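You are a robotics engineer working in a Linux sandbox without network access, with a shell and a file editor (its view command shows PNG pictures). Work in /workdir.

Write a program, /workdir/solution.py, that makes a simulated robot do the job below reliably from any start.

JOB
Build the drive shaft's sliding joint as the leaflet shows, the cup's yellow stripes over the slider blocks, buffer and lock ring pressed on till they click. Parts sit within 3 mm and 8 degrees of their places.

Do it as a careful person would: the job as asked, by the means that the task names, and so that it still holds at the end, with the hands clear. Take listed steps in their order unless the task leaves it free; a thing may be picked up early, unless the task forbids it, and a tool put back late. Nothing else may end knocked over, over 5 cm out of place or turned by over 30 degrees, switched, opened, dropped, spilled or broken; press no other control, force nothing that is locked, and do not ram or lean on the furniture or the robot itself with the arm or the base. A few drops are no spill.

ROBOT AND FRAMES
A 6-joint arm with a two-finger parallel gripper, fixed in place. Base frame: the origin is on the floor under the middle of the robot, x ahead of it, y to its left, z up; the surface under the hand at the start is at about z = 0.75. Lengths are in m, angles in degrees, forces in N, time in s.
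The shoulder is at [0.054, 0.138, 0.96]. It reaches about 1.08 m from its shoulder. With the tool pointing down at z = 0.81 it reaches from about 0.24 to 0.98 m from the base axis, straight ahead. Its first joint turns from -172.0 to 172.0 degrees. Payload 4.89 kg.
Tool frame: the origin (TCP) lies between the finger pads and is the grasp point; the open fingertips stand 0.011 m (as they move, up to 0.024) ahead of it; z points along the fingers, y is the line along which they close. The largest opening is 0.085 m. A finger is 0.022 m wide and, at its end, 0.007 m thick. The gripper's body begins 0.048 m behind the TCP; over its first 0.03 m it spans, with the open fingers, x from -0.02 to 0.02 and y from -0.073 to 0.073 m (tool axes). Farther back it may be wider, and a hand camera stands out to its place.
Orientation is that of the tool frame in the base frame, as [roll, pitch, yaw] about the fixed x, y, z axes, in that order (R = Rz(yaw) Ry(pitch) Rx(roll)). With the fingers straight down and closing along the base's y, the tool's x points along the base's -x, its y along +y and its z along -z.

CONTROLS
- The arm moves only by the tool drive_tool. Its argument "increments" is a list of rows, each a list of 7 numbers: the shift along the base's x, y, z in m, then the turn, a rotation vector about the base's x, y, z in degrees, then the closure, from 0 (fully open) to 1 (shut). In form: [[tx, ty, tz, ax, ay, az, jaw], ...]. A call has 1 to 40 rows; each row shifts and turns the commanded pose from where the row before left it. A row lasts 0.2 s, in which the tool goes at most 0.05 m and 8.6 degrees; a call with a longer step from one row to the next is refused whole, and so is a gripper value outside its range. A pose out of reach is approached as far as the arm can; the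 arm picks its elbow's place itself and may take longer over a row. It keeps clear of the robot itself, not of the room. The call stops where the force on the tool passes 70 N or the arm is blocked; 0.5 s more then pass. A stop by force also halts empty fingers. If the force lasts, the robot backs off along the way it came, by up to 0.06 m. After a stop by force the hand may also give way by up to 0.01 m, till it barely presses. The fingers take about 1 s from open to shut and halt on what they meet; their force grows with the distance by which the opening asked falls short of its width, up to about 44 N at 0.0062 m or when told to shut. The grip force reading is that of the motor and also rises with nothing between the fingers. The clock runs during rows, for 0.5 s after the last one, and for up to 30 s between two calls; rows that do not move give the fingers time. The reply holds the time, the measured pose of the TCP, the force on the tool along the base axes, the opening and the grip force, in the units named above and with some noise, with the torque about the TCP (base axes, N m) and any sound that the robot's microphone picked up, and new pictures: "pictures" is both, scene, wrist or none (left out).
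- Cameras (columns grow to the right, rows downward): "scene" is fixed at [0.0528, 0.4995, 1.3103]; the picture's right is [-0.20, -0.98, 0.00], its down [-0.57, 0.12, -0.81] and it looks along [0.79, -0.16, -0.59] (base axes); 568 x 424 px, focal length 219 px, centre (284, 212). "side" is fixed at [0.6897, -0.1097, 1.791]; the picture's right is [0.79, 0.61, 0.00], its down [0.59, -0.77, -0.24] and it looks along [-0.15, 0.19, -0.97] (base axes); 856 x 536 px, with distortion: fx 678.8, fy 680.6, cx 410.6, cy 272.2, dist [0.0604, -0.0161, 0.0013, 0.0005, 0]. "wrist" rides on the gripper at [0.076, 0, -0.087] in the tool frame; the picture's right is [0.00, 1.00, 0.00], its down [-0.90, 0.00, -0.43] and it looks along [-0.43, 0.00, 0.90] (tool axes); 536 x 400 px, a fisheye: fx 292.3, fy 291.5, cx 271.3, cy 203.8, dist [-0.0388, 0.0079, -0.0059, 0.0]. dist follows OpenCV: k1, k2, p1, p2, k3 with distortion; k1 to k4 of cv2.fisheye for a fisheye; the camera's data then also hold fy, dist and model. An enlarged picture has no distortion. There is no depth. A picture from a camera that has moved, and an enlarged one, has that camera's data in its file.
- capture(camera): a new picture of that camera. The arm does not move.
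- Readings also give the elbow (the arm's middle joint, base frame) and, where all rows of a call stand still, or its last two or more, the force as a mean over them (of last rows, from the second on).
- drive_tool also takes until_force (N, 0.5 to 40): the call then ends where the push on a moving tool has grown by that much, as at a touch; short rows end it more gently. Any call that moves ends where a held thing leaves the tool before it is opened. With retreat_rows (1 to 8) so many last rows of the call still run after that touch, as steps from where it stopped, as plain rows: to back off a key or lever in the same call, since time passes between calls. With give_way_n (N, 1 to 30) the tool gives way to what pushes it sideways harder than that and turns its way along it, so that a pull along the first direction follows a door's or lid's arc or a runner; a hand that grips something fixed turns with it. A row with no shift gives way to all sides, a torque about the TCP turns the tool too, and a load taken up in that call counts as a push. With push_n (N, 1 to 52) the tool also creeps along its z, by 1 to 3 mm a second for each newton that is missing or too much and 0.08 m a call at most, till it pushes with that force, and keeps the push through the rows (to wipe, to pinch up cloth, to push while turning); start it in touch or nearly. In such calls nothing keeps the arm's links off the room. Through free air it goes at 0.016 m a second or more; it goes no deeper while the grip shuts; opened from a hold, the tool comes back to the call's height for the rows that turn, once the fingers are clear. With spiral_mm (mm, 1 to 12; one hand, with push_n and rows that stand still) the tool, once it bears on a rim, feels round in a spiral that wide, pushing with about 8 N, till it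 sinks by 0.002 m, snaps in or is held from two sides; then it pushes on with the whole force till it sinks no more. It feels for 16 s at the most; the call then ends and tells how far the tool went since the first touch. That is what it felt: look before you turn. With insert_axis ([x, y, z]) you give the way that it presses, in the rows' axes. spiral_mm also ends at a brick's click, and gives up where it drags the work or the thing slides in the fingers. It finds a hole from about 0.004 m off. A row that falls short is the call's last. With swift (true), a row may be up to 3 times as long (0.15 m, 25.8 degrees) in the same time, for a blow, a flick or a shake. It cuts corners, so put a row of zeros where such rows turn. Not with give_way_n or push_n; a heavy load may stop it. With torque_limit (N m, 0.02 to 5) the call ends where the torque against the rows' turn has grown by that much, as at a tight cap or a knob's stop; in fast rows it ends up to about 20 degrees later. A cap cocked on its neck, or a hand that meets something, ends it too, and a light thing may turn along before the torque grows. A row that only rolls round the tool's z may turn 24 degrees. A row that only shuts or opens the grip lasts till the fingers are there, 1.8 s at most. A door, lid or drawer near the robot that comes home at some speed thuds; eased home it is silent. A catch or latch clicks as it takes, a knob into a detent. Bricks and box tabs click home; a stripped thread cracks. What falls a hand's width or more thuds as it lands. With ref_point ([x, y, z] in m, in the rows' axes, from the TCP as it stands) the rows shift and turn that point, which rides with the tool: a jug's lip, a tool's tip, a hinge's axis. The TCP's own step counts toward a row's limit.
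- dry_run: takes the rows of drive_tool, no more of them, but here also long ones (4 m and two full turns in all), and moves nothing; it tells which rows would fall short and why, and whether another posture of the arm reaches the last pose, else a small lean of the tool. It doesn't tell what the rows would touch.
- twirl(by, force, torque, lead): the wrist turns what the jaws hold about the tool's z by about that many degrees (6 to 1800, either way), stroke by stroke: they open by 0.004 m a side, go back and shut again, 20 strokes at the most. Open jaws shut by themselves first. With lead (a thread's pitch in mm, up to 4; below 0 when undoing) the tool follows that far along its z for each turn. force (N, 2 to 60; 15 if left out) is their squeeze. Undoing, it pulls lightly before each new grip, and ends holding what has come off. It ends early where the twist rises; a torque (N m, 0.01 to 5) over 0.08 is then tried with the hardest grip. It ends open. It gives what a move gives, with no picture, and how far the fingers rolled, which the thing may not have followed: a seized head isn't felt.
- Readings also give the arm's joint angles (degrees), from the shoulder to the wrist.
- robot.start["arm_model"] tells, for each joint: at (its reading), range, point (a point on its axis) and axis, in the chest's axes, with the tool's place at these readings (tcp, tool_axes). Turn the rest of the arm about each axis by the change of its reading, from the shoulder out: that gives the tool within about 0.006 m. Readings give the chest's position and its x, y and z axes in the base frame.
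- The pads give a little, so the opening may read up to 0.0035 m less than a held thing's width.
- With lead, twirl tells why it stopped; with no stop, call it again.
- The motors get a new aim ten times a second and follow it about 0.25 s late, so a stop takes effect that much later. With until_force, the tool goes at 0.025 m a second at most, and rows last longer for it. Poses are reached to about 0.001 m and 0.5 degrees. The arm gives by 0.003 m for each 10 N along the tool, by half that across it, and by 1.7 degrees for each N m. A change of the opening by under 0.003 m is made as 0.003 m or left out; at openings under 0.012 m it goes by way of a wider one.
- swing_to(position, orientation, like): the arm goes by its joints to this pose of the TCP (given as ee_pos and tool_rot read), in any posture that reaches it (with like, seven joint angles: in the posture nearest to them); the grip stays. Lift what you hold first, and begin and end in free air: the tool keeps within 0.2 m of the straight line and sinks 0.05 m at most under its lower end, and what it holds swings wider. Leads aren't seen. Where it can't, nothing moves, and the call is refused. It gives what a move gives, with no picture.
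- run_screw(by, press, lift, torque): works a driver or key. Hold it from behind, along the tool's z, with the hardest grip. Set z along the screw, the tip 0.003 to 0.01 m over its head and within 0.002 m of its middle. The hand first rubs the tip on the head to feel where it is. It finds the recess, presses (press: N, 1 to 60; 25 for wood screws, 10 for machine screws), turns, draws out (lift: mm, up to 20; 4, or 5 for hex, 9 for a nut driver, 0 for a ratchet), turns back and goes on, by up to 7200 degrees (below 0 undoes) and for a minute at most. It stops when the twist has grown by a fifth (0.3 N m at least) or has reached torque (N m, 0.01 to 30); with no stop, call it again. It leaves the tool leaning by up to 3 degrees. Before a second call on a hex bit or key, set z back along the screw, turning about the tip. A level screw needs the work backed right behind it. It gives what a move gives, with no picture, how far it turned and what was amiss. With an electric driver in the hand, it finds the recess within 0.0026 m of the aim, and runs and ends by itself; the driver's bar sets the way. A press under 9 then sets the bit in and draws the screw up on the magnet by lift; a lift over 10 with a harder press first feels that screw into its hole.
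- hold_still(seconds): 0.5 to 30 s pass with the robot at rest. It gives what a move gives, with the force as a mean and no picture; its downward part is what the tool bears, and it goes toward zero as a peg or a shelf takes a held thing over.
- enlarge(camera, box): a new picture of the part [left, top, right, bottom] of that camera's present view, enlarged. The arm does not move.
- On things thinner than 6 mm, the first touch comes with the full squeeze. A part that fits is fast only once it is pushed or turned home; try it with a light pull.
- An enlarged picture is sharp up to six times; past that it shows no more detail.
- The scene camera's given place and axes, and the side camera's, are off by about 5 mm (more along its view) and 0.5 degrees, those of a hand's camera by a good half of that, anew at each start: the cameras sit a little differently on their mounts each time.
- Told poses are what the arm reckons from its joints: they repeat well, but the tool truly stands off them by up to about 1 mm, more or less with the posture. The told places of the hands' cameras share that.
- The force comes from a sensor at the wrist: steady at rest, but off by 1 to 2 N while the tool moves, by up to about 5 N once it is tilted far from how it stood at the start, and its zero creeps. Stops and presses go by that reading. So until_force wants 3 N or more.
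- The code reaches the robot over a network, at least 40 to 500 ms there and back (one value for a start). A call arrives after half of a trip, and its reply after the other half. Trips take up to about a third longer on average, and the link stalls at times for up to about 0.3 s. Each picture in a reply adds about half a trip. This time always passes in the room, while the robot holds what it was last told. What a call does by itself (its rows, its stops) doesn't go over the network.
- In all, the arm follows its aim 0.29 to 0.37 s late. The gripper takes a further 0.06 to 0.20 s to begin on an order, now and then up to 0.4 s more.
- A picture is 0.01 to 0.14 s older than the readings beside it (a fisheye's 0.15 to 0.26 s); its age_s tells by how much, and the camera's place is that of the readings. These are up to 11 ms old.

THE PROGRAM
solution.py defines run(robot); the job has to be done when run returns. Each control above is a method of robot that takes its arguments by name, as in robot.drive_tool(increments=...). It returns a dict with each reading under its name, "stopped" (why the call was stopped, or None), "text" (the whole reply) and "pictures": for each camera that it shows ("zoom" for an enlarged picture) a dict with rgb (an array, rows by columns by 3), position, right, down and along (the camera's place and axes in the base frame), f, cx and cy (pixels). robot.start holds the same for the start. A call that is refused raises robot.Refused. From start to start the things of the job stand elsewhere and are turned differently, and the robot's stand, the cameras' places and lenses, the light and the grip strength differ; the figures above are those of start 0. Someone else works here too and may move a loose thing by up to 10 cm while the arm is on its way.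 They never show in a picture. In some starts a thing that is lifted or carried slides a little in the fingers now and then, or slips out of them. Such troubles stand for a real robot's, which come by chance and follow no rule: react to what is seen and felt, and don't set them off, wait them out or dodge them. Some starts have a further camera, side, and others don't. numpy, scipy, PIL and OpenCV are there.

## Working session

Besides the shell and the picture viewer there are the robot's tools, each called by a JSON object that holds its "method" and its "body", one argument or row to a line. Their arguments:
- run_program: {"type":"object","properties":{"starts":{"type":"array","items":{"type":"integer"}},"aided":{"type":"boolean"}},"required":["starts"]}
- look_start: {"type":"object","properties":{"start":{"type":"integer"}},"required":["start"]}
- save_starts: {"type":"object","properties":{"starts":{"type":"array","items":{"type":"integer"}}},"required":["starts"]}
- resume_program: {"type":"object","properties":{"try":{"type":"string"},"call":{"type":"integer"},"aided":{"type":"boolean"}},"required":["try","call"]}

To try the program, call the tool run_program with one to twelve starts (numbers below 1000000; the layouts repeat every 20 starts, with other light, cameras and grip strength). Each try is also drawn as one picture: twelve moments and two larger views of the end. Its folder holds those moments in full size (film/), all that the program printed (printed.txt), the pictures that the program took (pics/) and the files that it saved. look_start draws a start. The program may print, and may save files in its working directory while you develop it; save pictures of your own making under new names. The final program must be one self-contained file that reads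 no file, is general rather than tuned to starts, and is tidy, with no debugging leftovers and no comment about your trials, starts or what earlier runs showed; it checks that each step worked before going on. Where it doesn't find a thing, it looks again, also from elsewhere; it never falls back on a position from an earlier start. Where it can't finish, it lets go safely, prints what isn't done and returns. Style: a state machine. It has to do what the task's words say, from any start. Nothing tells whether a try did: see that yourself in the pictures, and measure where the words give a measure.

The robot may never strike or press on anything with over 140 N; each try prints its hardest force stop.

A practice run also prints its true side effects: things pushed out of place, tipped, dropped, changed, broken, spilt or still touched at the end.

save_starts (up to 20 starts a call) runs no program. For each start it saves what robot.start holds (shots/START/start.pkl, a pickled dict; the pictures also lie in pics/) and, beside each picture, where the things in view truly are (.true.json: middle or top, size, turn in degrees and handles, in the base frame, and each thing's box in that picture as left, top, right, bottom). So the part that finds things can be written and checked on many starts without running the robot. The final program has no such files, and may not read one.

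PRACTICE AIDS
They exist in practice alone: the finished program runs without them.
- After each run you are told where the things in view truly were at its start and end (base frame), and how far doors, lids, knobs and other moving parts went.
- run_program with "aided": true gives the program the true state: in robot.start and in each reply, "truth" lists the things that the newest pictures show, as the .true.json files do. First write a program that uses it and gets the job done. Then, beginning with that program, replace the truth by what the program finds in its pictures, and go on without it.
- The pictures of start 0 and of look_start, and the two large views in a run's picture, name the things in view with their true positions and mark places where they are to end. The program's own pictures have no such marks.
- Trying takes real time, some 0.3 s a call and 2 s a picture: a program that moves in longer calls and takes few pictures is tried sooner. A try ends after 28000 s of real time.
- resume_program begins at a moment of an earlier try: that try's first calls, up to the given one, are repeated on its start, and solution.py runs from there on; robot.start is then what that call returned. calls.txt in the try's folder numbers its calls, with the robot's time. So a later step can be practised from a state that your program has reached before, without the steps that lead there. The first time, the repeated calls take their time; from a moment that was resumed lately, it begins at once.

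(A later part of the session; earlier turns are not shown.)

```bash
cd /workdir && cat src/b_vision.py src/c_find.py
```

```text
# ---------------------------------------------------------------- pictures

EDGE_WAYS, EDGE_BORDER = 12, 110


class View:
    """A picture with its camera: pinhole, or fisheye for the hand camera's whole view."""

    def __init__(self, picture, tool=None, mount=np.zeros(6)):
        self.rgb = picture["rgb"]
        self.size = np.array(self.rgb.shape[1::-1])
        self.focal = np.array([picture["f"], picture.get("fy") or picture["f"]])
        self.centre = np.array([picture["cx"], picture["cy"]])
        self.fisheye = picture["dist"] if picture.get("model") == "fisheye" else None
        axes = np.stack([picture["right"], picture["down"], picture["along"]], 1)
        self.told = Pose(picture["position"], Rotation.from_matrix(axes).as_matrix())
        self.tool = None
        if tool is not None:
            self.tool = Pose(tool.p, self.told.R @ Rotation.from_matrix(CAMERA_AXES.T).as_matrix())
            self.told.p = self.tool.out(CAMERA_AT)
        self.remount(mount)
        self.tone = cv2.GaussianBlur(16 * np.sqrt(self.rgb.astype(np.float32) + 4), (0, 0), 0.9)

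    def remount(self, mount):
        self.camera = self.told @ Pose(mount[:3], turn(mount[3:]))

    def project(self, points):
        local = self.camera.into(points)
        if self.fisheye is None:
            return self.centre + self.focal * local[..., :2] / np.maximum(local[..., 2:], 1e-3)
        radius = np.linalg.norm(local[..., :2], axis=-1, keepdims=True) + 1e-9
        angle = np.minimum(np.arctan2(radius, local[..., 2:]), 1.4)
        bent = angle * (1 + sum(k * angle ** (2 * n + 2) for n, k in enumerate(self.fisheye)))
        return self.centre + self.focal * local[..., :2] / radius * bent

    def shows(self, pixels, margin=3):
        return np.all((pixels > margin) & (pixels < self.size - 1 - margin), axis=-1)

    def sample(self, image, pixels):
        pixels = np.asarray(pixels, np.float32) - 0.5
        return cv2.remap(image, pixels[..., 0], pixels[..., 1], cv2.INTER_LINEAR,
                         borderMode=cv2.BORDER_REPLICATE)

    def pixel_size(self, point):
        return self.camera.into(point)[2] / self.focal[0]

    def edge_maps(self):
        """For each direction, how clear an edge crosses it: at half size, with an empty border."""
        dy, dx = np.gradient(cv2.GaussianBlur(self.tone, (0, 0), 1.3), axis=(0, 1))
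        total = (dx * dx + dy * dy).sum(2) + 1e-6
        maps = []
        for angle in np.arange(EDGE_WAYS) * math.pi / EDGE_WAYS:
            across = ((dx * math.cos(angle) + dy * math.sin(angle)) ** 2).sum(2)
            clear = (across / total) ** 3 * np.sqrt(across) / (np.sqrt(across) + 2.5)
            maps.append(np.pad(cv2.resize(clear, None, fx=0.5, fy=0.5, interpolation=cv2.INTER_AREA), EDGE_BORDER))
        return maps


class Eye:
    """The hand camera, with the error of its mount once that is known."""

    def __init__(self, arm):
        self.arm = arm
        self.mount = np.zeros(6)
        self.lens = arm.robot.start["pictures"]["wrist"]

    def whole(self):
        picture = self.arm.robot.capture(camera="wrist")["pictures"]["wrist"]
        return View(picture, self.arm.pose, self.mount)

    def zoom(self, point, span):
        """An enlarged picture that covers about span around the point."""
        axes = self.arm.pose.R @ CAMERA_AXES
        lens = dict(self.lens, right=axes[:, 0], down=axes[:, 1], along=axes[:, 2])
        view = View(lens, self.arm.pose, self.mount)
        half = max(42, span / 2 / np.linalg.norm(point - view.camera.p) * view.focal[0])
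        half = min(half, view.size[1] / 2 - 1)
        middle = np.clip(view.project(point), half, view.size - half)
        box = [int(k) for k in (*(middle - half), *(middle + half))]
        picture = self.arm.robot.enlarge(camera="wrist", box=box)["pictures"]["zoom"]
        return View(picture, self.arm.pose, self.mount)


def viewpoint(target, yaw, pitch, distance, above=0.0):
    """The tool pose that shows target at this distance, that angle above the picture's middle."""
    axes = hand_axes(yaw, pitch)
    sight = axes @ CAMERA_AXES @ [0, -math.sin(above), math.cos(above)]
    return Pose(target - distance * sight - axes @ CAMERA_AT, axes)


# ---------------------------------------------------------------- shapes

def curve(function, count, first=0.0, last=2 * math.pi):
    """Points along a parametric curve, with their tangents: an array [count, 2, 3]."""
    t = first + (last - first) * (np.arange(count) + 0.5) / count
    points = function(t)
    return np.stack([points, unit(function(t + 1e-4) - points)], 1)


def circle(radius, z):
    count = int(np.clip(radius / MM * 4, 28, 64))
    return curve(lambda a: np.stack([radius * np.cos(a), radius * np.sin(a), z + 0 * a], 1), count)


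def segment(a, b, count=10):
    a, b = np.array(a, float), np.array(b, float)
    return curve(lambda t: a + t[:, None] * (b - a), count, 0.06, 0.94)


class Round:
    """A turned part, z along its axis. Outlines and rims are (radius, z) in millimetres.

    flanks: the stretches of its outside, by number, whose silhouettes make good edges.
    """

    def __init__(self, outside, bore, rims, flanks=()):
        self.outside = np.array(outside, float) * MM
        self.bore = np.array(bore or [(-1, 0)], float) * MM
        self.rims = np.concatenate([circle(r * MM, z * MM) for r, z in rims])
        self.flanks = [self.outside[k:k + 2] for k in flanks]
        self.corners = np.concatenate([circle(r, z)[::2, 0] for r, z in self.outside])
        self.radius = self.outside[:, 0].max()
        self.bottom, self.top = self.outside[0, 1], self.outside[-1, 1]
        self.middle = EZ * (self.bottom + self.top) / 2
        self.span = math.hypot(2 * self.radius, self.top - self.bottom)

    def contains(self, points):
        r, z = np.hypot(points[..., 0], points[..., 1]), points[..., 2]
        skin = 0.05 * MM
        return ((z > self.bottom + skin) & (z < self.top - skin)
                & (r < np.interp(z, self.outside[:, 1], self.outside[:, 0]) - skin)
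                & (r > np.interp(z, self.bore[:, 1], self.bore[:, 0]) + skin))

    def edges(self, eye):
        found = [self.rims]
        for (r0, z0), (r1, z1) in self.flanks:
            cosine = (r0 + (r1 - r0) * (eye[2] - z0) / (z1 - z0)) / (math.hypot(eye[0], eye[1]) + 1e-9)
            for sign in (-1, 1) if abs(cosine) < 0.95 else ():
                side = level(heading(eye) + sign * math.acos(cosine))
                count = int(np.clip((z1 - z0) / MM / 1.5, 4, 20))
                found.append(segment(r0 * side + EZ * z0, r1 * side + EZ * z1, count))
        return np.concatenate(found)


class Oval:
    """A soft round part as fingers that close along its y narrow it."""

    def __init__(self, shape, narrowing):
        self.shape, self.middle, self.span = shape, shape.middle, shape.span
        self.scale = np.array([1.0, narrowing, 1.0])

    def contains(self, points):
        return self.shape.contains(points / self.scale)

    def edges(self, eye):
        return self.shape.edges(eye / self.scale) * self.scale


class Block:
    """A slider block about its middle, z along its bore."""
    half, depth, bevel, bore = 8.35 * MM, 3.9 * MM, 1.4 * MM, 5.25 * MM
    middle, span, radius = np.zeros(3), 26 * MM, 9.5 * MM

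    def __init__(self):
        found = [circle(self.bore, z) for z in (-self.depth, self.depth)]
        flat = self.half - self.bevel
        for quarter in range(4):
            side = Pose(R=turn(EZ * quarter * math.pi / 2))
            for sign in (-1, 1):
                found.append(segment(*side.out([[self.half, -flat, sign * self.depth],
                                                [self.half, flat, sign * self.depth]]), 12))
                found.append(segment(*side.out([[self.half, sign * flat, -self.depth],
                                                [self.half, sign * flat, self.depth]]), 5))
        self.lines = np.concatenate(found)
        self.corners = self.lines[:, 0]

    def contains(self, points):
        x, y, z = np.abs(np.moveaxis(points, -1, 0)) + 0.05 * MM
        return ((np.maximum(x, y) < self.half) & (x + y < 2 * self.half - self.bevel)
                & (z < self.depth) & (np.hypot(x, y) > self.bore + 0.15 * MM))

    def edges(self, eye):
        return self.lines


class Plate:
    """The fixture's red plate, by the edges that stand out against the bench."""
    half = np.array([45.0, 62.0]) * MM
    height = 7 * MM
    middle, span = np.zeros(3), 155 * MM

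    def contains(self, points):
        x, y, z = np.abs(points[..., 0]), np.abs(points[..., 1]), points[..., 2]
        return (x < 26 * MM) & (y < 32 * MM) & (z < 38 * MM)

    def edges(self, eye):
        found = []
        for across, along in ((0, 1), (1, 0)):
            for sign in (-1, 1):
                ends = np.zeros((2, 3))
                ends[:, across] = sign * (self.half[across] - 0.1 * MM)
                ends[:, along] = -self.half[along], self.half[along]
                ends[:, 2] = 1.0 * MM if sign * eye[across] > self.half[across] else self.height - 0.2 * MM
                found.append(segment(*ends, 18))
        return np.concatenate(found)


class Fingers:
    """The two fingers in the tool frame, as far as they hide things."""

    def __init__(self, opening):
        self.opening = opening

    def contains(self, points):
        x, y, z = np.abs(points[..., 0]), np.abs(points[..., 1]), points[..., 2]
        return ((x < PAD_HALF_WIDTH + 0.7 * MM) & (y > self.opening / 2 - 0.3 * MM)
                & (y < self.opening / 2 + 16 * MM) & (z < tip_reach(self.opening) + 0.7 * MM))


HOLE_HEIGHT, HOLE_RADIUS, SHAFT_RADIUS, SPIGOT_TOP = 121 * MM, 5.2 * MM, 12 * MM, 140 * MM


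class Shaft(Round):
    """The shaft in the fixture's frame, with the mouths of its cross hole."""

    def __init__(self):
        super().__init__([(18, 51), (18, 55), (12, 55.1), (12, 131), (10, 133), (5, 133.01),
                          (5, 139), (4, 140)], None, [(4, 140), (5, 139), (10, 133), (12, 131)])
        self.middle, self.span = EZ * 130 * MM, 36 * MM
        for sign in (-1, 1):
            def mouth(a):
                x = HOLE_RADIUS * np.cos(a)
                return np.stack([x, sign * np.sqrt(SHAFT_RADIUS ** 2 - x ** 2),
                                 HOLE_HEIGHT + HOLE_RADIUS * np.sin(a)], 1)
            self.rims = np.concatenate([self.rims, curve(mouth, 24)])


PLATE, SHAFT, BLOCK = Plate(), Shaft(), Block()
BOOT = Round([(16.3, 0), (16.3, 8.9), (20.4, 11.9), (18.5, 16.2), (25.3, 20.6), (21.9, 26), (29.3, 30.6),
              (26.5, 35.3), (29.7, 37.6), (29.7, 40.4), (27.9, 40.5), (27.6, 49.4)],
             [(12.7, 0), (12.7, 8), (23.2, 40.5), (26.5, 40.6), (26.7, 49.4)],
             [(27.8, 49.4), (29.7, 40.4), (23.2, 40.5), (12.7, 0), (16.3, 0)], [0, 1, 2, 3, 4, 5, 6, 10])
PIN = Round([(4, -20), (5, -19), (5, 19), (4, 20)], None, [(4, -20), (5, -19), (5, 19), (4, 20)], [1])
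BUFFER = Round([(9.9, 0), (9.9, 10.3), (8.4, 11.8)], [(5, 0), (5, 7), (-1, 7.01)],
               [(5, 0), (9.9, 0), (9.9, 10.3), (8.4, 11.8)], [0])
CUP = Round([(26, 0), (26, 51), (23, 54), (13, 54.01), (13, 57), (10, 57.01), (10, 69), (8, 69.5),
             (8, 78.8), (6.8, 80)], None,
            [(26, 0), (26, 51), (23, 54), (13, 57), (10, 69), (8, 78.8), (6.8, 80)], [0, 5])
BAND = Round([(30.5, 0), (30.5, 8.7)], [(29.3, 0), (29.3, 8.7)], [(30.5, 8.7), (29.3, 8.7)])
BEARING = Round([(21, 0), (21, 12)], [(10.2, 0), (10.2, 11.4), (10.8, 12)],
                [(21, 11.7), (18.85, 12), (13.1, 12), (10.8, 12)])
RING = Round([(14, 0), (14, 4)], [(8.2, 0), (8.2, 3.4), (8.8, 4)], [(13.85, 4), (8.8, 4), (14, 0)])


# ---------------------------------------------------------------- edge fitting

def visible_edges(view, shape, pose, screens=()):
    """The shape's edge samples that neither it nor the screens, (shape, pose) pairs, hide."""
    edges = shape.edges(pose.into(view.camera.p))
    points = pose.out(edges[:, 0])
    steps = np.concatenate([np.arange(0.3, 12, 0.4), np.arange(12, 110, 1.2)]) * MM
    rays = points[:, None] + unit(view.camera.p - points)[:, None] * steps[:, None]
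    shown = view.shows(view.project(points))
    for screen, where in [(shape, pose), *screens]:
        shown &= ~screen.contains(where.into(rays)).any(1)
    return edges[shown]


def outline(view, edges, pose):
    """Where the edge samples lie in the picture, and their normals there."""
    pixels = view.project(pose.out(edges[:, 0]))
    along = unit(view.project(pose.out(edges[:, 0] + 1e-4 * edges[:, 1])) - pixels)
    return pixels, along[:, ::-1] * [-1, 1]


def find_edges(view, pixels, normals, reach):
    """The picture's edge next to each sample, within reach pixels, and how clear it is (0 to 1)."""
    offsets = np.arange(-reach - 1, reach + 1.01, 0.5)
    across = pixels[:, None] + normals[:, None] * offsets[:, None]
    along = normals[:, None, ::-1] * [-1, 1]
    profile = sum(view.sample(view.tone, across + k * along) for k in (-3, -1, 1, 3)) / 4
    slope, offsets = np.linalg.norm(profile[:, 2:] - profile[:, :-2], axis=2), offsets[2:-2]
    before, here, after = slope[:, :-2], slope[:, 1:-1], slope[:, 2:]
    merit = np.sqrt(here) * (here >= before) * (here > after) * np.exp(-(offsets / reach) ** 2)
    pick = np.arange(len(pixels)), merit.argmax(1)
    a, b, c = before[pick], here[pick], after[pick]
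    clarity = np.clip((b - 2.5) / 5, 0, 1) * (merit[pick] > 0)
    offset = offsets[pick[1]] + 0.25 * (a - c) / np.minimum(a - 2 * b + c, -1e-6)
    return pixels + normals * np.where(clarity > 0, offset, 0)[:, None], clarity


def adjust(scene, count, reaches):
    """Fits count unknowns, each a priori 0 +- 1, to the edges in pictures.

    scene(x) lists (view, shape, pose, screens). Gives x and, for each entry, the share of its
    edge samples that lie on an edge of the picture.
    """
    x = np.zeros(count)
    for reach in reaches:
        targets = []
        for view, shape, pose, screens in scene(x):
            edges = visible_edges(view, shape, pose, screens)
            if len(edges) < 8:
                targets.append(None)
                continue
            pixels, normals = outline(view, edges, pose)
            targets.append((edges[:, 0], normals, *find_edges(view, pixels, normals, reach)))
        if not any(targets):
            return x, [0.0] * len(targets)

        def misses(values):
            return [((view.project(pose.out(target[0])) - target[2]) * target[1]).sum(1)
                    for (view, _, pose, _), target in zip(scene(values), targets) if target]

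        trust = np.concatenate([t[3] * min(1.0, 40 / len(t[3])) for t in targets if t])
        miss = np.concatenate(misses(x))
        slopes = np.stack([np.concatenate(misses(x + 1e-3 * e)) - miss for e in np.eye(count)], 1) / 1e-3
        change = np.zeros(count)
        for _ in range(6):
            weight = trust / (1 + ((miss + slopes @ change) / max(0.7, reach / 4)) ** 2)
            change = -np.linalg.solve(slopes.T @ (slopes * weight[:, None]) + np.eye(count),
                                      slopes.T @ (weight * miss) + x)
        x = x + change
    left = iter(misses(x))
    return x, [float(np.mean((np.abs(next(left)) < 1.5) & (t[3] > 0.2))) if t else 0.0 for t in targets]


def best_shift(view, shape, pose, screens, reach):
    """Slides the outline over the picture. Gives the best overlap and its shift in pixels."""
    edges = visible_edges(view, shape, pose, screens)
    if len(edges) < 8:
        return 0.0, np.zeros(2)
    pixels, normals = outline(view, edges[::1 + len(edges) // 130], pose)
    reach = int(min(reach / 2, EDGE_BORDER))
    ways = np.round(np.arctan2(normals[:, 1], normals[:, 0]) / math.pi * EDGE_WAYS).astype(int) % EDGE_WAYS
    corners = (pixels / 2).astype(int) + EDGE_BORDER - reach
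    size = 2 * reach + 1
    score = sum(view.edge_maps[way][row:row + size, column:column + size]
                for way, (column, row) in zip(ways, corners)) / len(ways)
    return float(score.max()), 2.0 * (np.array(np.unravel_index(score.argmax(), score.shape))[::-1] - reach)


def fit_pose(views, shape, guesses, spread, axes=np.eye(3), search=0.0, screens=()):
    """The pose that best explains the views, and the share of edges that it explains.

    spread says how far the guesses may be off: three shifts along the axes, three turns about
    them. With search, the outline is first slid that far over the first view.
    """
    spread = np.asarray(spread, float)
    view, ranked = views[0], []
    for guess in guesses:
        score = 0.0
        if search:
            middle = guess.out(shape.middle)
            score, shift = best_shift(view, shape, guess, screens, search / view.pixel_size(middle))
            ways = axes * spread[:3]
            effect = (view.project(middle + 1e-3 * ways.T) - view.project(middle)).T / 1e-3
            guess = guess.shifted(ways @ np.linalg.pinv(effect) @ shift)
        ranked.append((score, guess))
    results = []
    for _, guess in sorted(ranked, key=lambda pair: -pair[0])[:3]:
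        def moved(x):
            change = x * spread
            return guess.turned(axes @ change[3:], guess.out(shape.middle)).shifted(axes @ change[:3])
        x, shares = adjust(lambda x: [(v, shape, moved(x), screens) for v in views], 6, (7, 5, 3, 2, 2))
        results.append((moved(x), float(np.mean(shares))))
    return max(results, key=lambda result: result[1])


# ---------------------------------------------------------------- finding things by colour

def ramp(value, low, high):
    return np.clip((value - low) / (high - low), 0, 1)


def tint(rgb, usable):
    """Redness, blueness and brightness of each pixel, as logarithms, against the bench near it."""
    red, green, blue = np.moveaxis(np.log(cv2.GaussianBlur(rgb.astype(np.float32), (0, 0), 0.7) + 4), -1, 0)
    colour = np.dstack([red - green, blue - green, (red + green + blue) / 3])
    greenish = usable & (colour[..., 0] < -0.02) & (colour[..., 1] < -0.05) & (colour[..., 2] > 3.8)
    usual = np.median(colour[greenish if greenish.any() else usable], 0)
    bench = usual
    for tolerance in (0.09, 0.06, 0.05):
        off = (colour - bench) / [tolerance, 1.3 * tolerance, 7 * tolerance]
        weight = (usable & (np.linalg.norm(off, axis=2) < 1)).astype(np.float32)[..., None]
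        sums = cv2.GaussianBlur(np.dstack([colour * weight, weight]), (0, 0), 14)
        bench = (sums[..., :3] + 1e-3 * usual) / (sums[..., 3:] + 1e-3)
    return np.moveaxis(colour - bench, -1, 0).astype(np.float32)


def colour_maps(rgb, usable):
    """How much each pixel looks like each material, from 0 to 1."""
    red, blue, light = tint(rgb, usable)
    dark = ramp(-light, 0.6, 0.9)
    thing = np.maximum(ramp(np.hypot(red, 0.7 * blue), 0.05, 0.11), dark)
    ripple = np.abs(light - cv2.GaussianBlur(light, (0, 0), 2.0))
    maps = {
        "seen": 1.0,
        "bench": 1 - thing,
        "red": ramp(red, 0.3, 0.45) * ramp(blue, -0.15, -0.02),
        "orange": ramp(red, 0.35, 0.5) * ramp(-blue, -0.1, 0.0),
        "brass": np.maximum(ramp(red - blue, 0.15, 0.4), 0.6 * thing) * ramp(-red, -0.6, -0.45),
        "blue": ramp(blue - red, 0.08, 0.2) * ramp(blue, 0.1, 0.2),
        "black": dark,
        "steel": ramp(red, 0.05, 0.11) * ramp(blue - red, -0.3, -0.17) * ramp(light, -0.7, -0.45),
        "thin": cv2.dilate(ramp(ripple, 0.02, 0.08), np.ones((2, 2))),
    }
    return {name: (values * usable).astype(np.float32) for name, values in maps.items()}


class Mark:
    """A patch of one material that gives a thing away: a disc, a ring or a bar.

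    Sizes are in millimetres; the material has to end within gap of the patch.
    """

    def __init__(self, material, height, width, hole=0, length=0, gap=4):
        self.material, self.height, self.width = material, height * MM, width * MM
        self.hole, self.length, self.gap = hole * MM, length * MM, gap * MM

    def stencils(self, cell):
        """For each heading: the patch, its surroundings and the bench farther out."""
        count = int((math.hypot(self.width, self.length) / 2 + 26 * MM) / cell)
        y, x = np.mgrid[-count:count + 1, -count:count + 1] * cell
        for angle in np.arange(0, 180, 15 if self.length else 180) * DEG:
            if self.length:
                along = np.abs(x * math.cos(angle) + y * math.sin(angle)) - self.length / 2
                across = np.abs(y * math.cos(angle) - x * math.sin(angle)) - self.width / 2
                beyond = np.maximum(along, across)
            else:
                beyond = np.hypot(x, y) - self.width / 2
                if self.hole:
                    beyond = np.maximum(beyond, self.hole / 2 - np.hypot(x, y))
            zones = beyond <= 0, np.abs(beyond - self.gap - 2.5 * MM) < 2.5 * MM, np.abs(beyond - 22 * MM) < 3 * MM
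            yield angle, [(zone / zone.sum()).astype(np.float32) for zone in zones]


class Overview:
    """A whole picture of the bench, in which things are spotted by their marks."""
    cell = 2 * MM

    def __init__(self, view):
        self.view = view
        rows, columns = np.mgrid[:view.size[1], :view.size[0]]
        usable = np.ones(rows.shape, bool)
        if view.tool:
            corners = [[PAD_HALF_WIDTH, side * FULL_OPENING / 2, tip_reach(FULL_OPENING)] for side in (-1, 1)]
            (left, top), (right, _) = view.project(view.tool.out(corners))
            between = (columns > left + 14) & (columns < right - 14) & (rows < 0.9 * view.size[1])
            lit = np.hypot(columns - view.centre[0], rows - view.centre[1]) < 280
            usable = lit & (between | (rows < top - 8))
        self.maps = colour_maps(view.rgb, usable)

    def read(self, material, pixels):
        columns, rows = np.moveaxis(np.clip(pixels, 0, self.view.size - 1).astype(int), -1, 0)
        return self.maps[material][rows, columns] * self.view.shows(pixels, 1)

    def spot(self, mark, table, centre, reach, count=4):
        """The likeliest places of the mark within reach of centre: (score, place, heading)."""
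        steps = np.arange(-reach, reach, self.cell)
        grid = np.dstack([*np.meshgrid(centre[0] + steps, centre[1] + steps),
                          np.full((len(steps),) * 2, table + mark.height)])
        pixels = self.view.project(grid)
        image, bench = self.read(mark.material, pixels), self.read("bench", pixels)
        scores, angles = [], []
        for angle, (patch, around, far) in mark.stencils(self.cell):
            scores.append(cv2.filter2D(image, -1, patch) * (1 - cv2.filter2D(image, -1, around)) ** 2
                          * cv2.filter2D(bench, -1, far))
            angles.append(angle)
        score, best = np.max(scores, 0), np.argmax(scores, 0)
        found = []
        while len(found) < count and score.max() > 0.08:
            row, column = np.unravel_index(score.argmax(), score.shape)
            found.append((float(score.max()), grid[row, column], angles[best[row, column]]))
            cv2.circle(score, (int(column), int(row)), int(max(16 * MM, 0.6 * mark.width) / self.cell), 0, -1)
        return found
```

```bash
cd /workdir && cat dev/dbg.py dev/lg.sh dev/res.sh build.sh
```

```text
# ---- development tail
import pickle as _pk, time as _time, traceback as _tb
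np.set_printoptions(precision=1,suppress=True,linewidth=220)
_L=open('log.txt','w'); _N=[0]; _J=[None]; _CALLS=[0]; _T=[None]
def log(*a):
    print('[%d]'%_CALLS[0],*a,file=_L,flush=True)
def overlay(view,items,name):
    im=view.rgb.copy()
    for shape,pose,screens in items:
        e=visible_edges(view,shape,pose,screens)
        for u in view.project(pose.out(e[:,0]))-0.5: cv2.circle(im,(int(u[0]*16),int(u[1]*16)),16,(255,0,255),-1,cv2.LINE_AA,4)
    _N[0]+=1; fn='o%03d_%s'%(_N[0],name)
    cv2.imwrite(fn+'.jpg',im[...,::-1],[1,85]); return fn
def shape_name(s):
    s=getattr(s,'shape',s)
    return next((k for k,v in globals().items() if v is s),'x').lower()
def near_truth(name,p):
    c=[t for t in (_T[0] or []) if name in t['name'].split()[-1]]
    if not c: return ''
    t=min(c,key=lambda t:np.linalg.norm(np.array(t['centre'])-p))
    return 'err %s yaw %d tilt %d'%(np.round((p-np.array(t['centre']))*1000,1).tolist(),t['yaw'],t['tilt'])
_fit_pose=fit_pose
def fit_pose(views,shape,guesses,spread,axes=np.eye(3),search=0.0,screens=()):
    import sys
    pose,q=_fit_pose(views,shape,guesses,spread,axes,search,screens)
    who=sys._getframe(1).f_code.co_name; n=shape_name(shape)
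    fn=overlay(views[0],[(shape,pose,screens)],n+'_'+who[:4])
    v=views[0]
    _pk.dump(dict(jpg=cv2.imencode('.jpg',v.rgb,[1,95])[1],view={k:((x.p,x.R) if isinstance(x,Pose) else x) for k,x in v.__dict__.items() if k not in('rgb','tone','edge_maps')},pose=(pose.p,pose.R),q=q,truth=_T[0],opening=_J[0].arm.opening),open(fn+'.pkl','wb'))
    log(' fit',fn,'q %.2f'%q,'p',pose.out(shape.middle)*1000,'moved',(pose.p-guesses[0].p)@axes*1000,'rot',turn_vector(pose.R@guesses[0].R.T)@axes/DEG,near_truth(n,pose.out(shape.middle)))
    return pose,q
class Counted:
    def __init__(s,r): s._r=r
    def __getattr__(s,k):
        f=getattr(s._r,k)
        if not callable(f) or k=='Refused': return f
        def g(*a,**kw):
            import sys
            _CALLS[0]+=1
            r=f(*a,**kw)
            if 'truth' in r: _T[0]=r['truth']
            if k in('drive_tool','hold_still'):
                fr=sys._getframe(1); names=[]
                while fr and fr.f_code.co_name not in('run','w') and len(names)<5: names.append(fr.f_code.co_name); fr=fr.f_back
                extra=[l for l in r['text'].split('\n') if l.split(':')[0] not in('time_s','ee_pos','tool_rot','ft_force','torque','gripper_width','gripper_force','joint angles','elbow','chest position','chest axes','mean force',"joints allow a turn about the tool's z of")]
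                j=_J[0]; p=np.array(r['ee_pos']); p=j.fixture.into(p) if j and j.fixture is not None else p
                log('  .','<'.join(n for n in names if n!='drive'),p*1000,r['tool_rot'],'F',np.array(r.get('mean force',r['ft_force'])),'w%.1f g%.0f'%(r['gripper_width']*1000,r['gripper_force']),('!! '+' | '.join(extra)[:110]) if extra else '')
            return r
        return g
def _plain(o):
    d={}
    for k,v in o.__dict__.items():
        if isinstance(v,Pose): d[k]=('P',v.p,v.R)
        elif v is None or isinstance(v,(int,float,bool,np.ndarray,np.floating,np.integer,np.bool_)): d[k]=('V',v)
    return d
def _unplain(o,d,only=None):
    for k,v in d.items():
        if (only is None or k in only): setattr(o,k,Pose(v[1],v[2]) if v[0]=='P' else v[1])
def _save(j,name):
    import zlib
    b=j.bench
    d=dict(rp=j.grasp and j.grasp.release_pitch,state=name,job=_plain(j),parts=[_plain(p) for p in j.parts],todo=[j.parts.index(p) for p in j.todo],mount=j.eye.mount,arm=_plain(j.arm),
           bench=b and {k:v for k,v in _plain(b).items() if k!='grid'})
    open('s%03d_%s.st'%(_CALLS[0],name),'wb').write(zlib.compress(_pk.dumps(d)))
def resumed(robot):
    import zlib,base64
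    r=robot.capture(camera='wrist'); robot.start['pictures']=r['pictures']
    j=_J[0]=Job(Counted(robot))
    if 'SAVED' not in globals(): return j,None
    d=_pk.loads(zlib.decompress(base64.b64decode(SAVED)))
    _unplain(j,d['job']); j.grasp=j.grasp and Grasp(j.grasp.p,j.grasp.R,d['rp']); _unplain(j.arm,d['arm'],('aim','jaw','pivot','side_offset','hand_length','wrist_length','stretch')); j.eye.mount=d['mount']
    for p,x in zip(j.parts,d['parts']): _unplain(p,x,('pose','fallen','holder','steady','last_place'))
    j.todo=[j.parts[k] for k in d['todo']]
    if d['bench']: j.bench=Bench(j.fixture,j.parts); _unplain(j.bench,d['bench'])
    _CALLS[0]=CALL0+1
    return j,getattr(j,d['state'])
def _wrap(name):
    f=getattr(Job,name)
    def w(self):
        _save(self,name)
        log('STATE',name,self.todo[0].name if self.todo else '','t%d'%self.arm.reply['time_s'],'cpu%d'%_time.process_time())
        try: return f(self)
        except Exception as e:
            log('TROUBLE',type(e).__name__,e)
            if not isinstance(e,(Setback,Impasse)): log(_tb.format_exc())
            raise
        finally:
            if name=='calibrate': log('F',self.fixture.p*1000,'%.2f'%(self.yaw()/DEG),'mount',self.eye.mount*1000)
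            if name=='take_stock' and self.bench is not None: cv2.imwrite('map.png',np.clip(np.sqrt(self.bench.heights()/.27)*255,0,255).astype(np.uint8))
            if name in('check','hang_block','line_up','seat_cup') and _T[0] and self.fixture is not None:
                log('TRUTH',[(t['name'].split()[-1],np.round(self.fixture.into(t['centre'])*1000).astype(int).tolist(),t['yaw'],t['tilt']) for t in _T[0] if np.linalg.norm(self.fixture.into(t['centre'])[:2])<.04])
    setattr(Job,name,w)
for _n in STATES if 'STATES' in globals() else 'find_fixture calibrate take_stock locate approach pick set_down seat_part press_home insert_pin hang_block close_up line_up seat_cup check recover look_at_shaft give_up finish'.split():
    if hasattr(Job,_n): _wrap(_n)
_mb=Job.measure_blocks
def _mb2(self):
    p,r=_mb(self); log('NOTE blocks',p[1]*1000,p[-1]*1000,'rolls %.1f %.1f'%(r[1]/DEG,r[-1]/DEG),'line %.1f'%(heading(p[1]-p[-1])/DEG)); return p,r
Job.measure_blocks=_mb2
def run(robot):
    if 'SAVED' in globals():
        j,state=resumed(robot); j.run(state)
    else:
        j=_J[0]=Job(Counted(robot)); j.run(j.find_fixture)
#!/bin/bash
# lg.sh run_start [from] [to] : short log; with from/to also the drive calls. run_start like 23_4
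d=/workdir/runs/$(printf %03d ${1%_*})_start${1#*_}
if [ -n "$2" ]; then awk -F'[][]' -v a=$2 -v b=${3:-9999} '$2>=a && $2<=b' $d/log.txt | sed 's/the force on the tool changed by as much.*/FORCE/; s/  */ /g' | cut -c1-${W:-175}
else grep -v '  \. ' $d/log.txt | grep -v 'STATE locate' | sed 's/  */ /g' | cut -c1-${W:-175}; fi
#!/bin/bash
# res.sh 25_10 CALL [extra.py] : dev build that resumes the saved job state of that call
cd /workdir
d=runs/$(printf %03d ${1%_*})_start${1#*_}
f=$(ls -tr $d/s$(printf %03d $2)_*.st | ${PICK:-tail -1})
(echo; echo "CALL0=$2"; echo "SAVED='$(base64 -w0 $f)'"; [ -n "$3" ] && cat $3) > /tmp/res_extra.py
./build.sh /tmp/res_extra.py; echo resume $d call $2 $f
#!/bin/bash
cd /workdir
if [ "$1" = final ]; then cat src/*.py > solution.py; else cat src/*.py dev/dbg.py $1 > solution.py; fi
python3 -m py_compile solution.py && python3 -m pyflakes solution.py 2>/dev/null | grep -v redefin
true
```

```bash
cd /workdir && W=220 dev/lg.sh 33_11 66 100
```

```text
[66] fit o010_bearing_exam q 0.94 p [727.1 -97. 755.6] moved [-0.2 -0.3 -0.3] rot [-0. 0. 0.] err [0.1, -0.0, -0.4] yaw 87 tilt 0
[67] . follow<travel<search<take_stock [ 87.2 498.1 233. ] [179.8, -0.2, -141.8] F [-0. 0.6 -0.9] w85.2 g0 
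[68] fit o011_ring_exam q 0.15 p [698.6 504.1 751.8] moved [-4.2 -1.2 -0. ] rot [ 0. -0. -0.] err [-28.4, 601.1, -4.2] yaw 87 tilt 0
[68] fit o012_ring_exam q 0.12 p [695.6 501.7 763.8] moved [-7.3 -3.7 -0.1] rot [-0. -0. 0.] err [-31.4, 598.7, 7.8] yaw 87 tilt 0
[69] . follow<travel<search<take_stock [ 13. -261.4 233.3] [179.8, 0.0, 152.4] F [ 0.7 0.6 -0.3] w85.2 g0 
[70] fit o013_ring_exam q 0.64 p [ 638.5 -301.7 751.9] moved [ 5.6 -0.6 0.1] rot [ 0. -0. -0.] err [3.5, -1.7, -12.1] yaw -90 tilt 0
[70] fit o014_ring_exam q 0.91 p [ 634.7 -299.9 763.9] moved [1.7 1.2 0. ] rot [-0. -0. 0.] err [-0.3, 0.1, -0.1] yaw -90 tilt 0
[70] STATE locate boot t149 cpu12
[70] STATE approach boot t149 cpu13
[71] . follow<travel<approach [163.7 307. 114.1] [-179.9, 0.3, -160.3] F [ 0.7 0.8 -0.2] w69.2 g0 
[72] fit o015_boot_exam q 0.62 p [744.6 287.8 774.5] moved [-0.4 -0.2 -0.1] rot [ 0. -0. 0.] err [-1.4, -0.2, -0.5] yaw 127 tilt 0
[72] STATE pick boot t156 cpu13
[73] . follow<move<place<pick [163. 306.4 97.5] [-179.9, 0.3, -160.3] F [0.6 0.6 0.7] w69.2 g0 
[74] . shift<place<pick [164.8 307.4 96.5] [-179.9, 0.3, -160.3] F [ 0.5 -0.1 0.4] w69.2 g0 
[75] fit o016_boot_conf q 0.67 p [744.9 287.8 774.5] moved [ 0.3 -0.1 0. ] rot [0. 0. 0.] err [-1.1, -0.2, -0.5] yaw 127 tilt 0
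[76] . feel<pick [165. 307.6 52.8] [-179.9, 0.3, -160.3] F [0.3 0. 0. ] w69.2 g0 
[77] fit o017_boot_conf q 0.54 p [745.2 288.2 774. ] moved [ 0.6 0.4 -0.4] rot [-0. 0. 0.] err [-0.8, 0.2, -1.0] yaw 127 tilt 0
[78] . grip<pick [165.1 307.6 53.2] [-179.9, 0.1, -160.1] F [0.6 0.3 1. ] w53.6 g15 !! stopped in row 3: the held thing left the tool; the commanded pose is now the measured one
[79] fit o018_boot_meas q 0.46 p [744.5 289.8 774.5] moved [-0.6 2.3 0. ] rot [ 0. 0. -0.] err [-1.5, 1.8, -0.5] yaw 127 tilt 0
[79] STATE seat_part boot t168 cpu13
[80] . follow<travel<seat_part [ -0.4 0.8 204.9] [-180.0, -0.1, -179.8] F [ 0.5 -0.2 0.4] w49.6 g7 
[81] fit o019_boot_meas q 0.36 p [583.5 -17.9 926.1] moved [-4.1 1.1 -0. ] rot [-0. 0. -0.] err [3.5, 1.1, -5.9] yaw 110 tilt 0
[81] fit o020_boot_meas q 0.64 p [581. -18.8 930.3] moved [-1.6 0.2 -4.1] rot [ 0. -0.1 0. ] err [1.0, 0.2, -1.7] yaw 110 tilt 0
[82] . follow<move<place<seat_part [ -2. 1.1 193.2] [-180.0, -0.1, -179.8] F [ 0.4 -0.4 -0.4] w49.6 g7 
[83] . shift<place<seat_part [ -2.4 -0.2 193.1] [-180.0, -0.1, -179.8] F [ 0.4 -0.3 -0.8] w49.6 g7 
[84] . shift<place<seat_part [ -1.3 -0.2 192.9] [-180.0, -0.1, -179.8] F [ 0.5 0.6 -0.7] w49.6 g7 
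[85] . rest<advance<lower<seat_part [ -1.3 -0.3 192.9] [-180.0, -0.1, -179.8] F [ 0.5 0.7 -0.7] w49.6 g6 
[85] TROUBLE Setback the boot slipped out of the fingers
[85] STATE recover boot t186 cpu14
[86] . rest<recover [ -1.3 -0.3 192.9] [-180.0, -0.1, -179.8] F [ 0.4 0.8 -0.7] w49.6 g7 
[87] . grip<recover [ -1.3 -0.3 192.9] [180.0, -0.1, 179.7] F [ 0.6 0.6 -0.4] w57.6 g0 
[88] . shift<back_off<recover [ -1.2 -0.3 242.8] [180.0, -0.1, 179.7] F [ 0.1 0.4 -0.2] w57.6 g0 
[88] STATE look_at_shaft boot t191 cpu14
[89] . follow<travel<find_on_shaft<look_at_shaft [-41.9 0.6 206.7] [179.8, 20.0, 179.6] F [ 0.3 -0.7 -0.6] w85.2 g0 
[90] fit o021_boot_find q 0.50 p [579.6 -16.8 896.8] moved [-0.1 3.1 66.8] rot [ 0.1 -0. 0. ] err [7.6, 2.2, -2.2] yaw 109 tilt 20
[91] . follow<travel<look_at_shaft [ -0.6 3.8 234.8] [179.8, 0.2, 180.0] F [0.1 0.1 0. ] w69.2 g0 
[91] STATE pick boot t199 cpu14
[92] . follow<move<place<pick [ -0.5 3.5 218.6] [179.8, 0.2, 180.0] F [0.8 0.3 0.3] w69.2 g0 
[93] . feel<pick [ -0.6 3.6 175.7] [179.8, 0.2, 180.0] F [ 0.4 -0.2 0.7] w69.2 g0 
[94] . grip<pick [ -0.5 2.5 176.5] [-179.4, 0.2, 179.9] F [ 0.3 -3.2 1.9] w58.8 g40 
[94] STATE set_down boot t206 cpu14
[95] . follow<travel<set_down [ -12.6 -130.8 66. ] [-179.9, 0.1, 149.9] F [ 0.4 0.1 -0.3] w58.8 g40 
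[96] . rest<advance<set_down [ -12.6 -130.8 66.1] [-179.9, 0.1, 149.9] F [ 0.4 0.1 -0.2] w58.8 g40 
[97] . feel<advance<set_down [ -12.6 -130.7 55.7] [-179.9, 0.0, 149.9] F [0.8 0.2 1.3] w58.8 g39 !! stopped in row 9: FORCE
[98] . shift<advance<set_down [ -12.6 -130.8 55.7] [-179.9, 0.0, 149.9] F [0.9 0.1 3.4] w58.8 g40 
[99] . shift<advance<set_down [ -12.5 -130.8 55.7] [-179.9, -0.1, 149.9] F [0.5 0.2 6. ] w58.8 g40 
[100] . shift<unload<let_go<set_down [ -12.5 -130.8 55.7] [-179.9, 0.0, 149.9] F [0.9 0.1 1.7] w58.8 g40 
```

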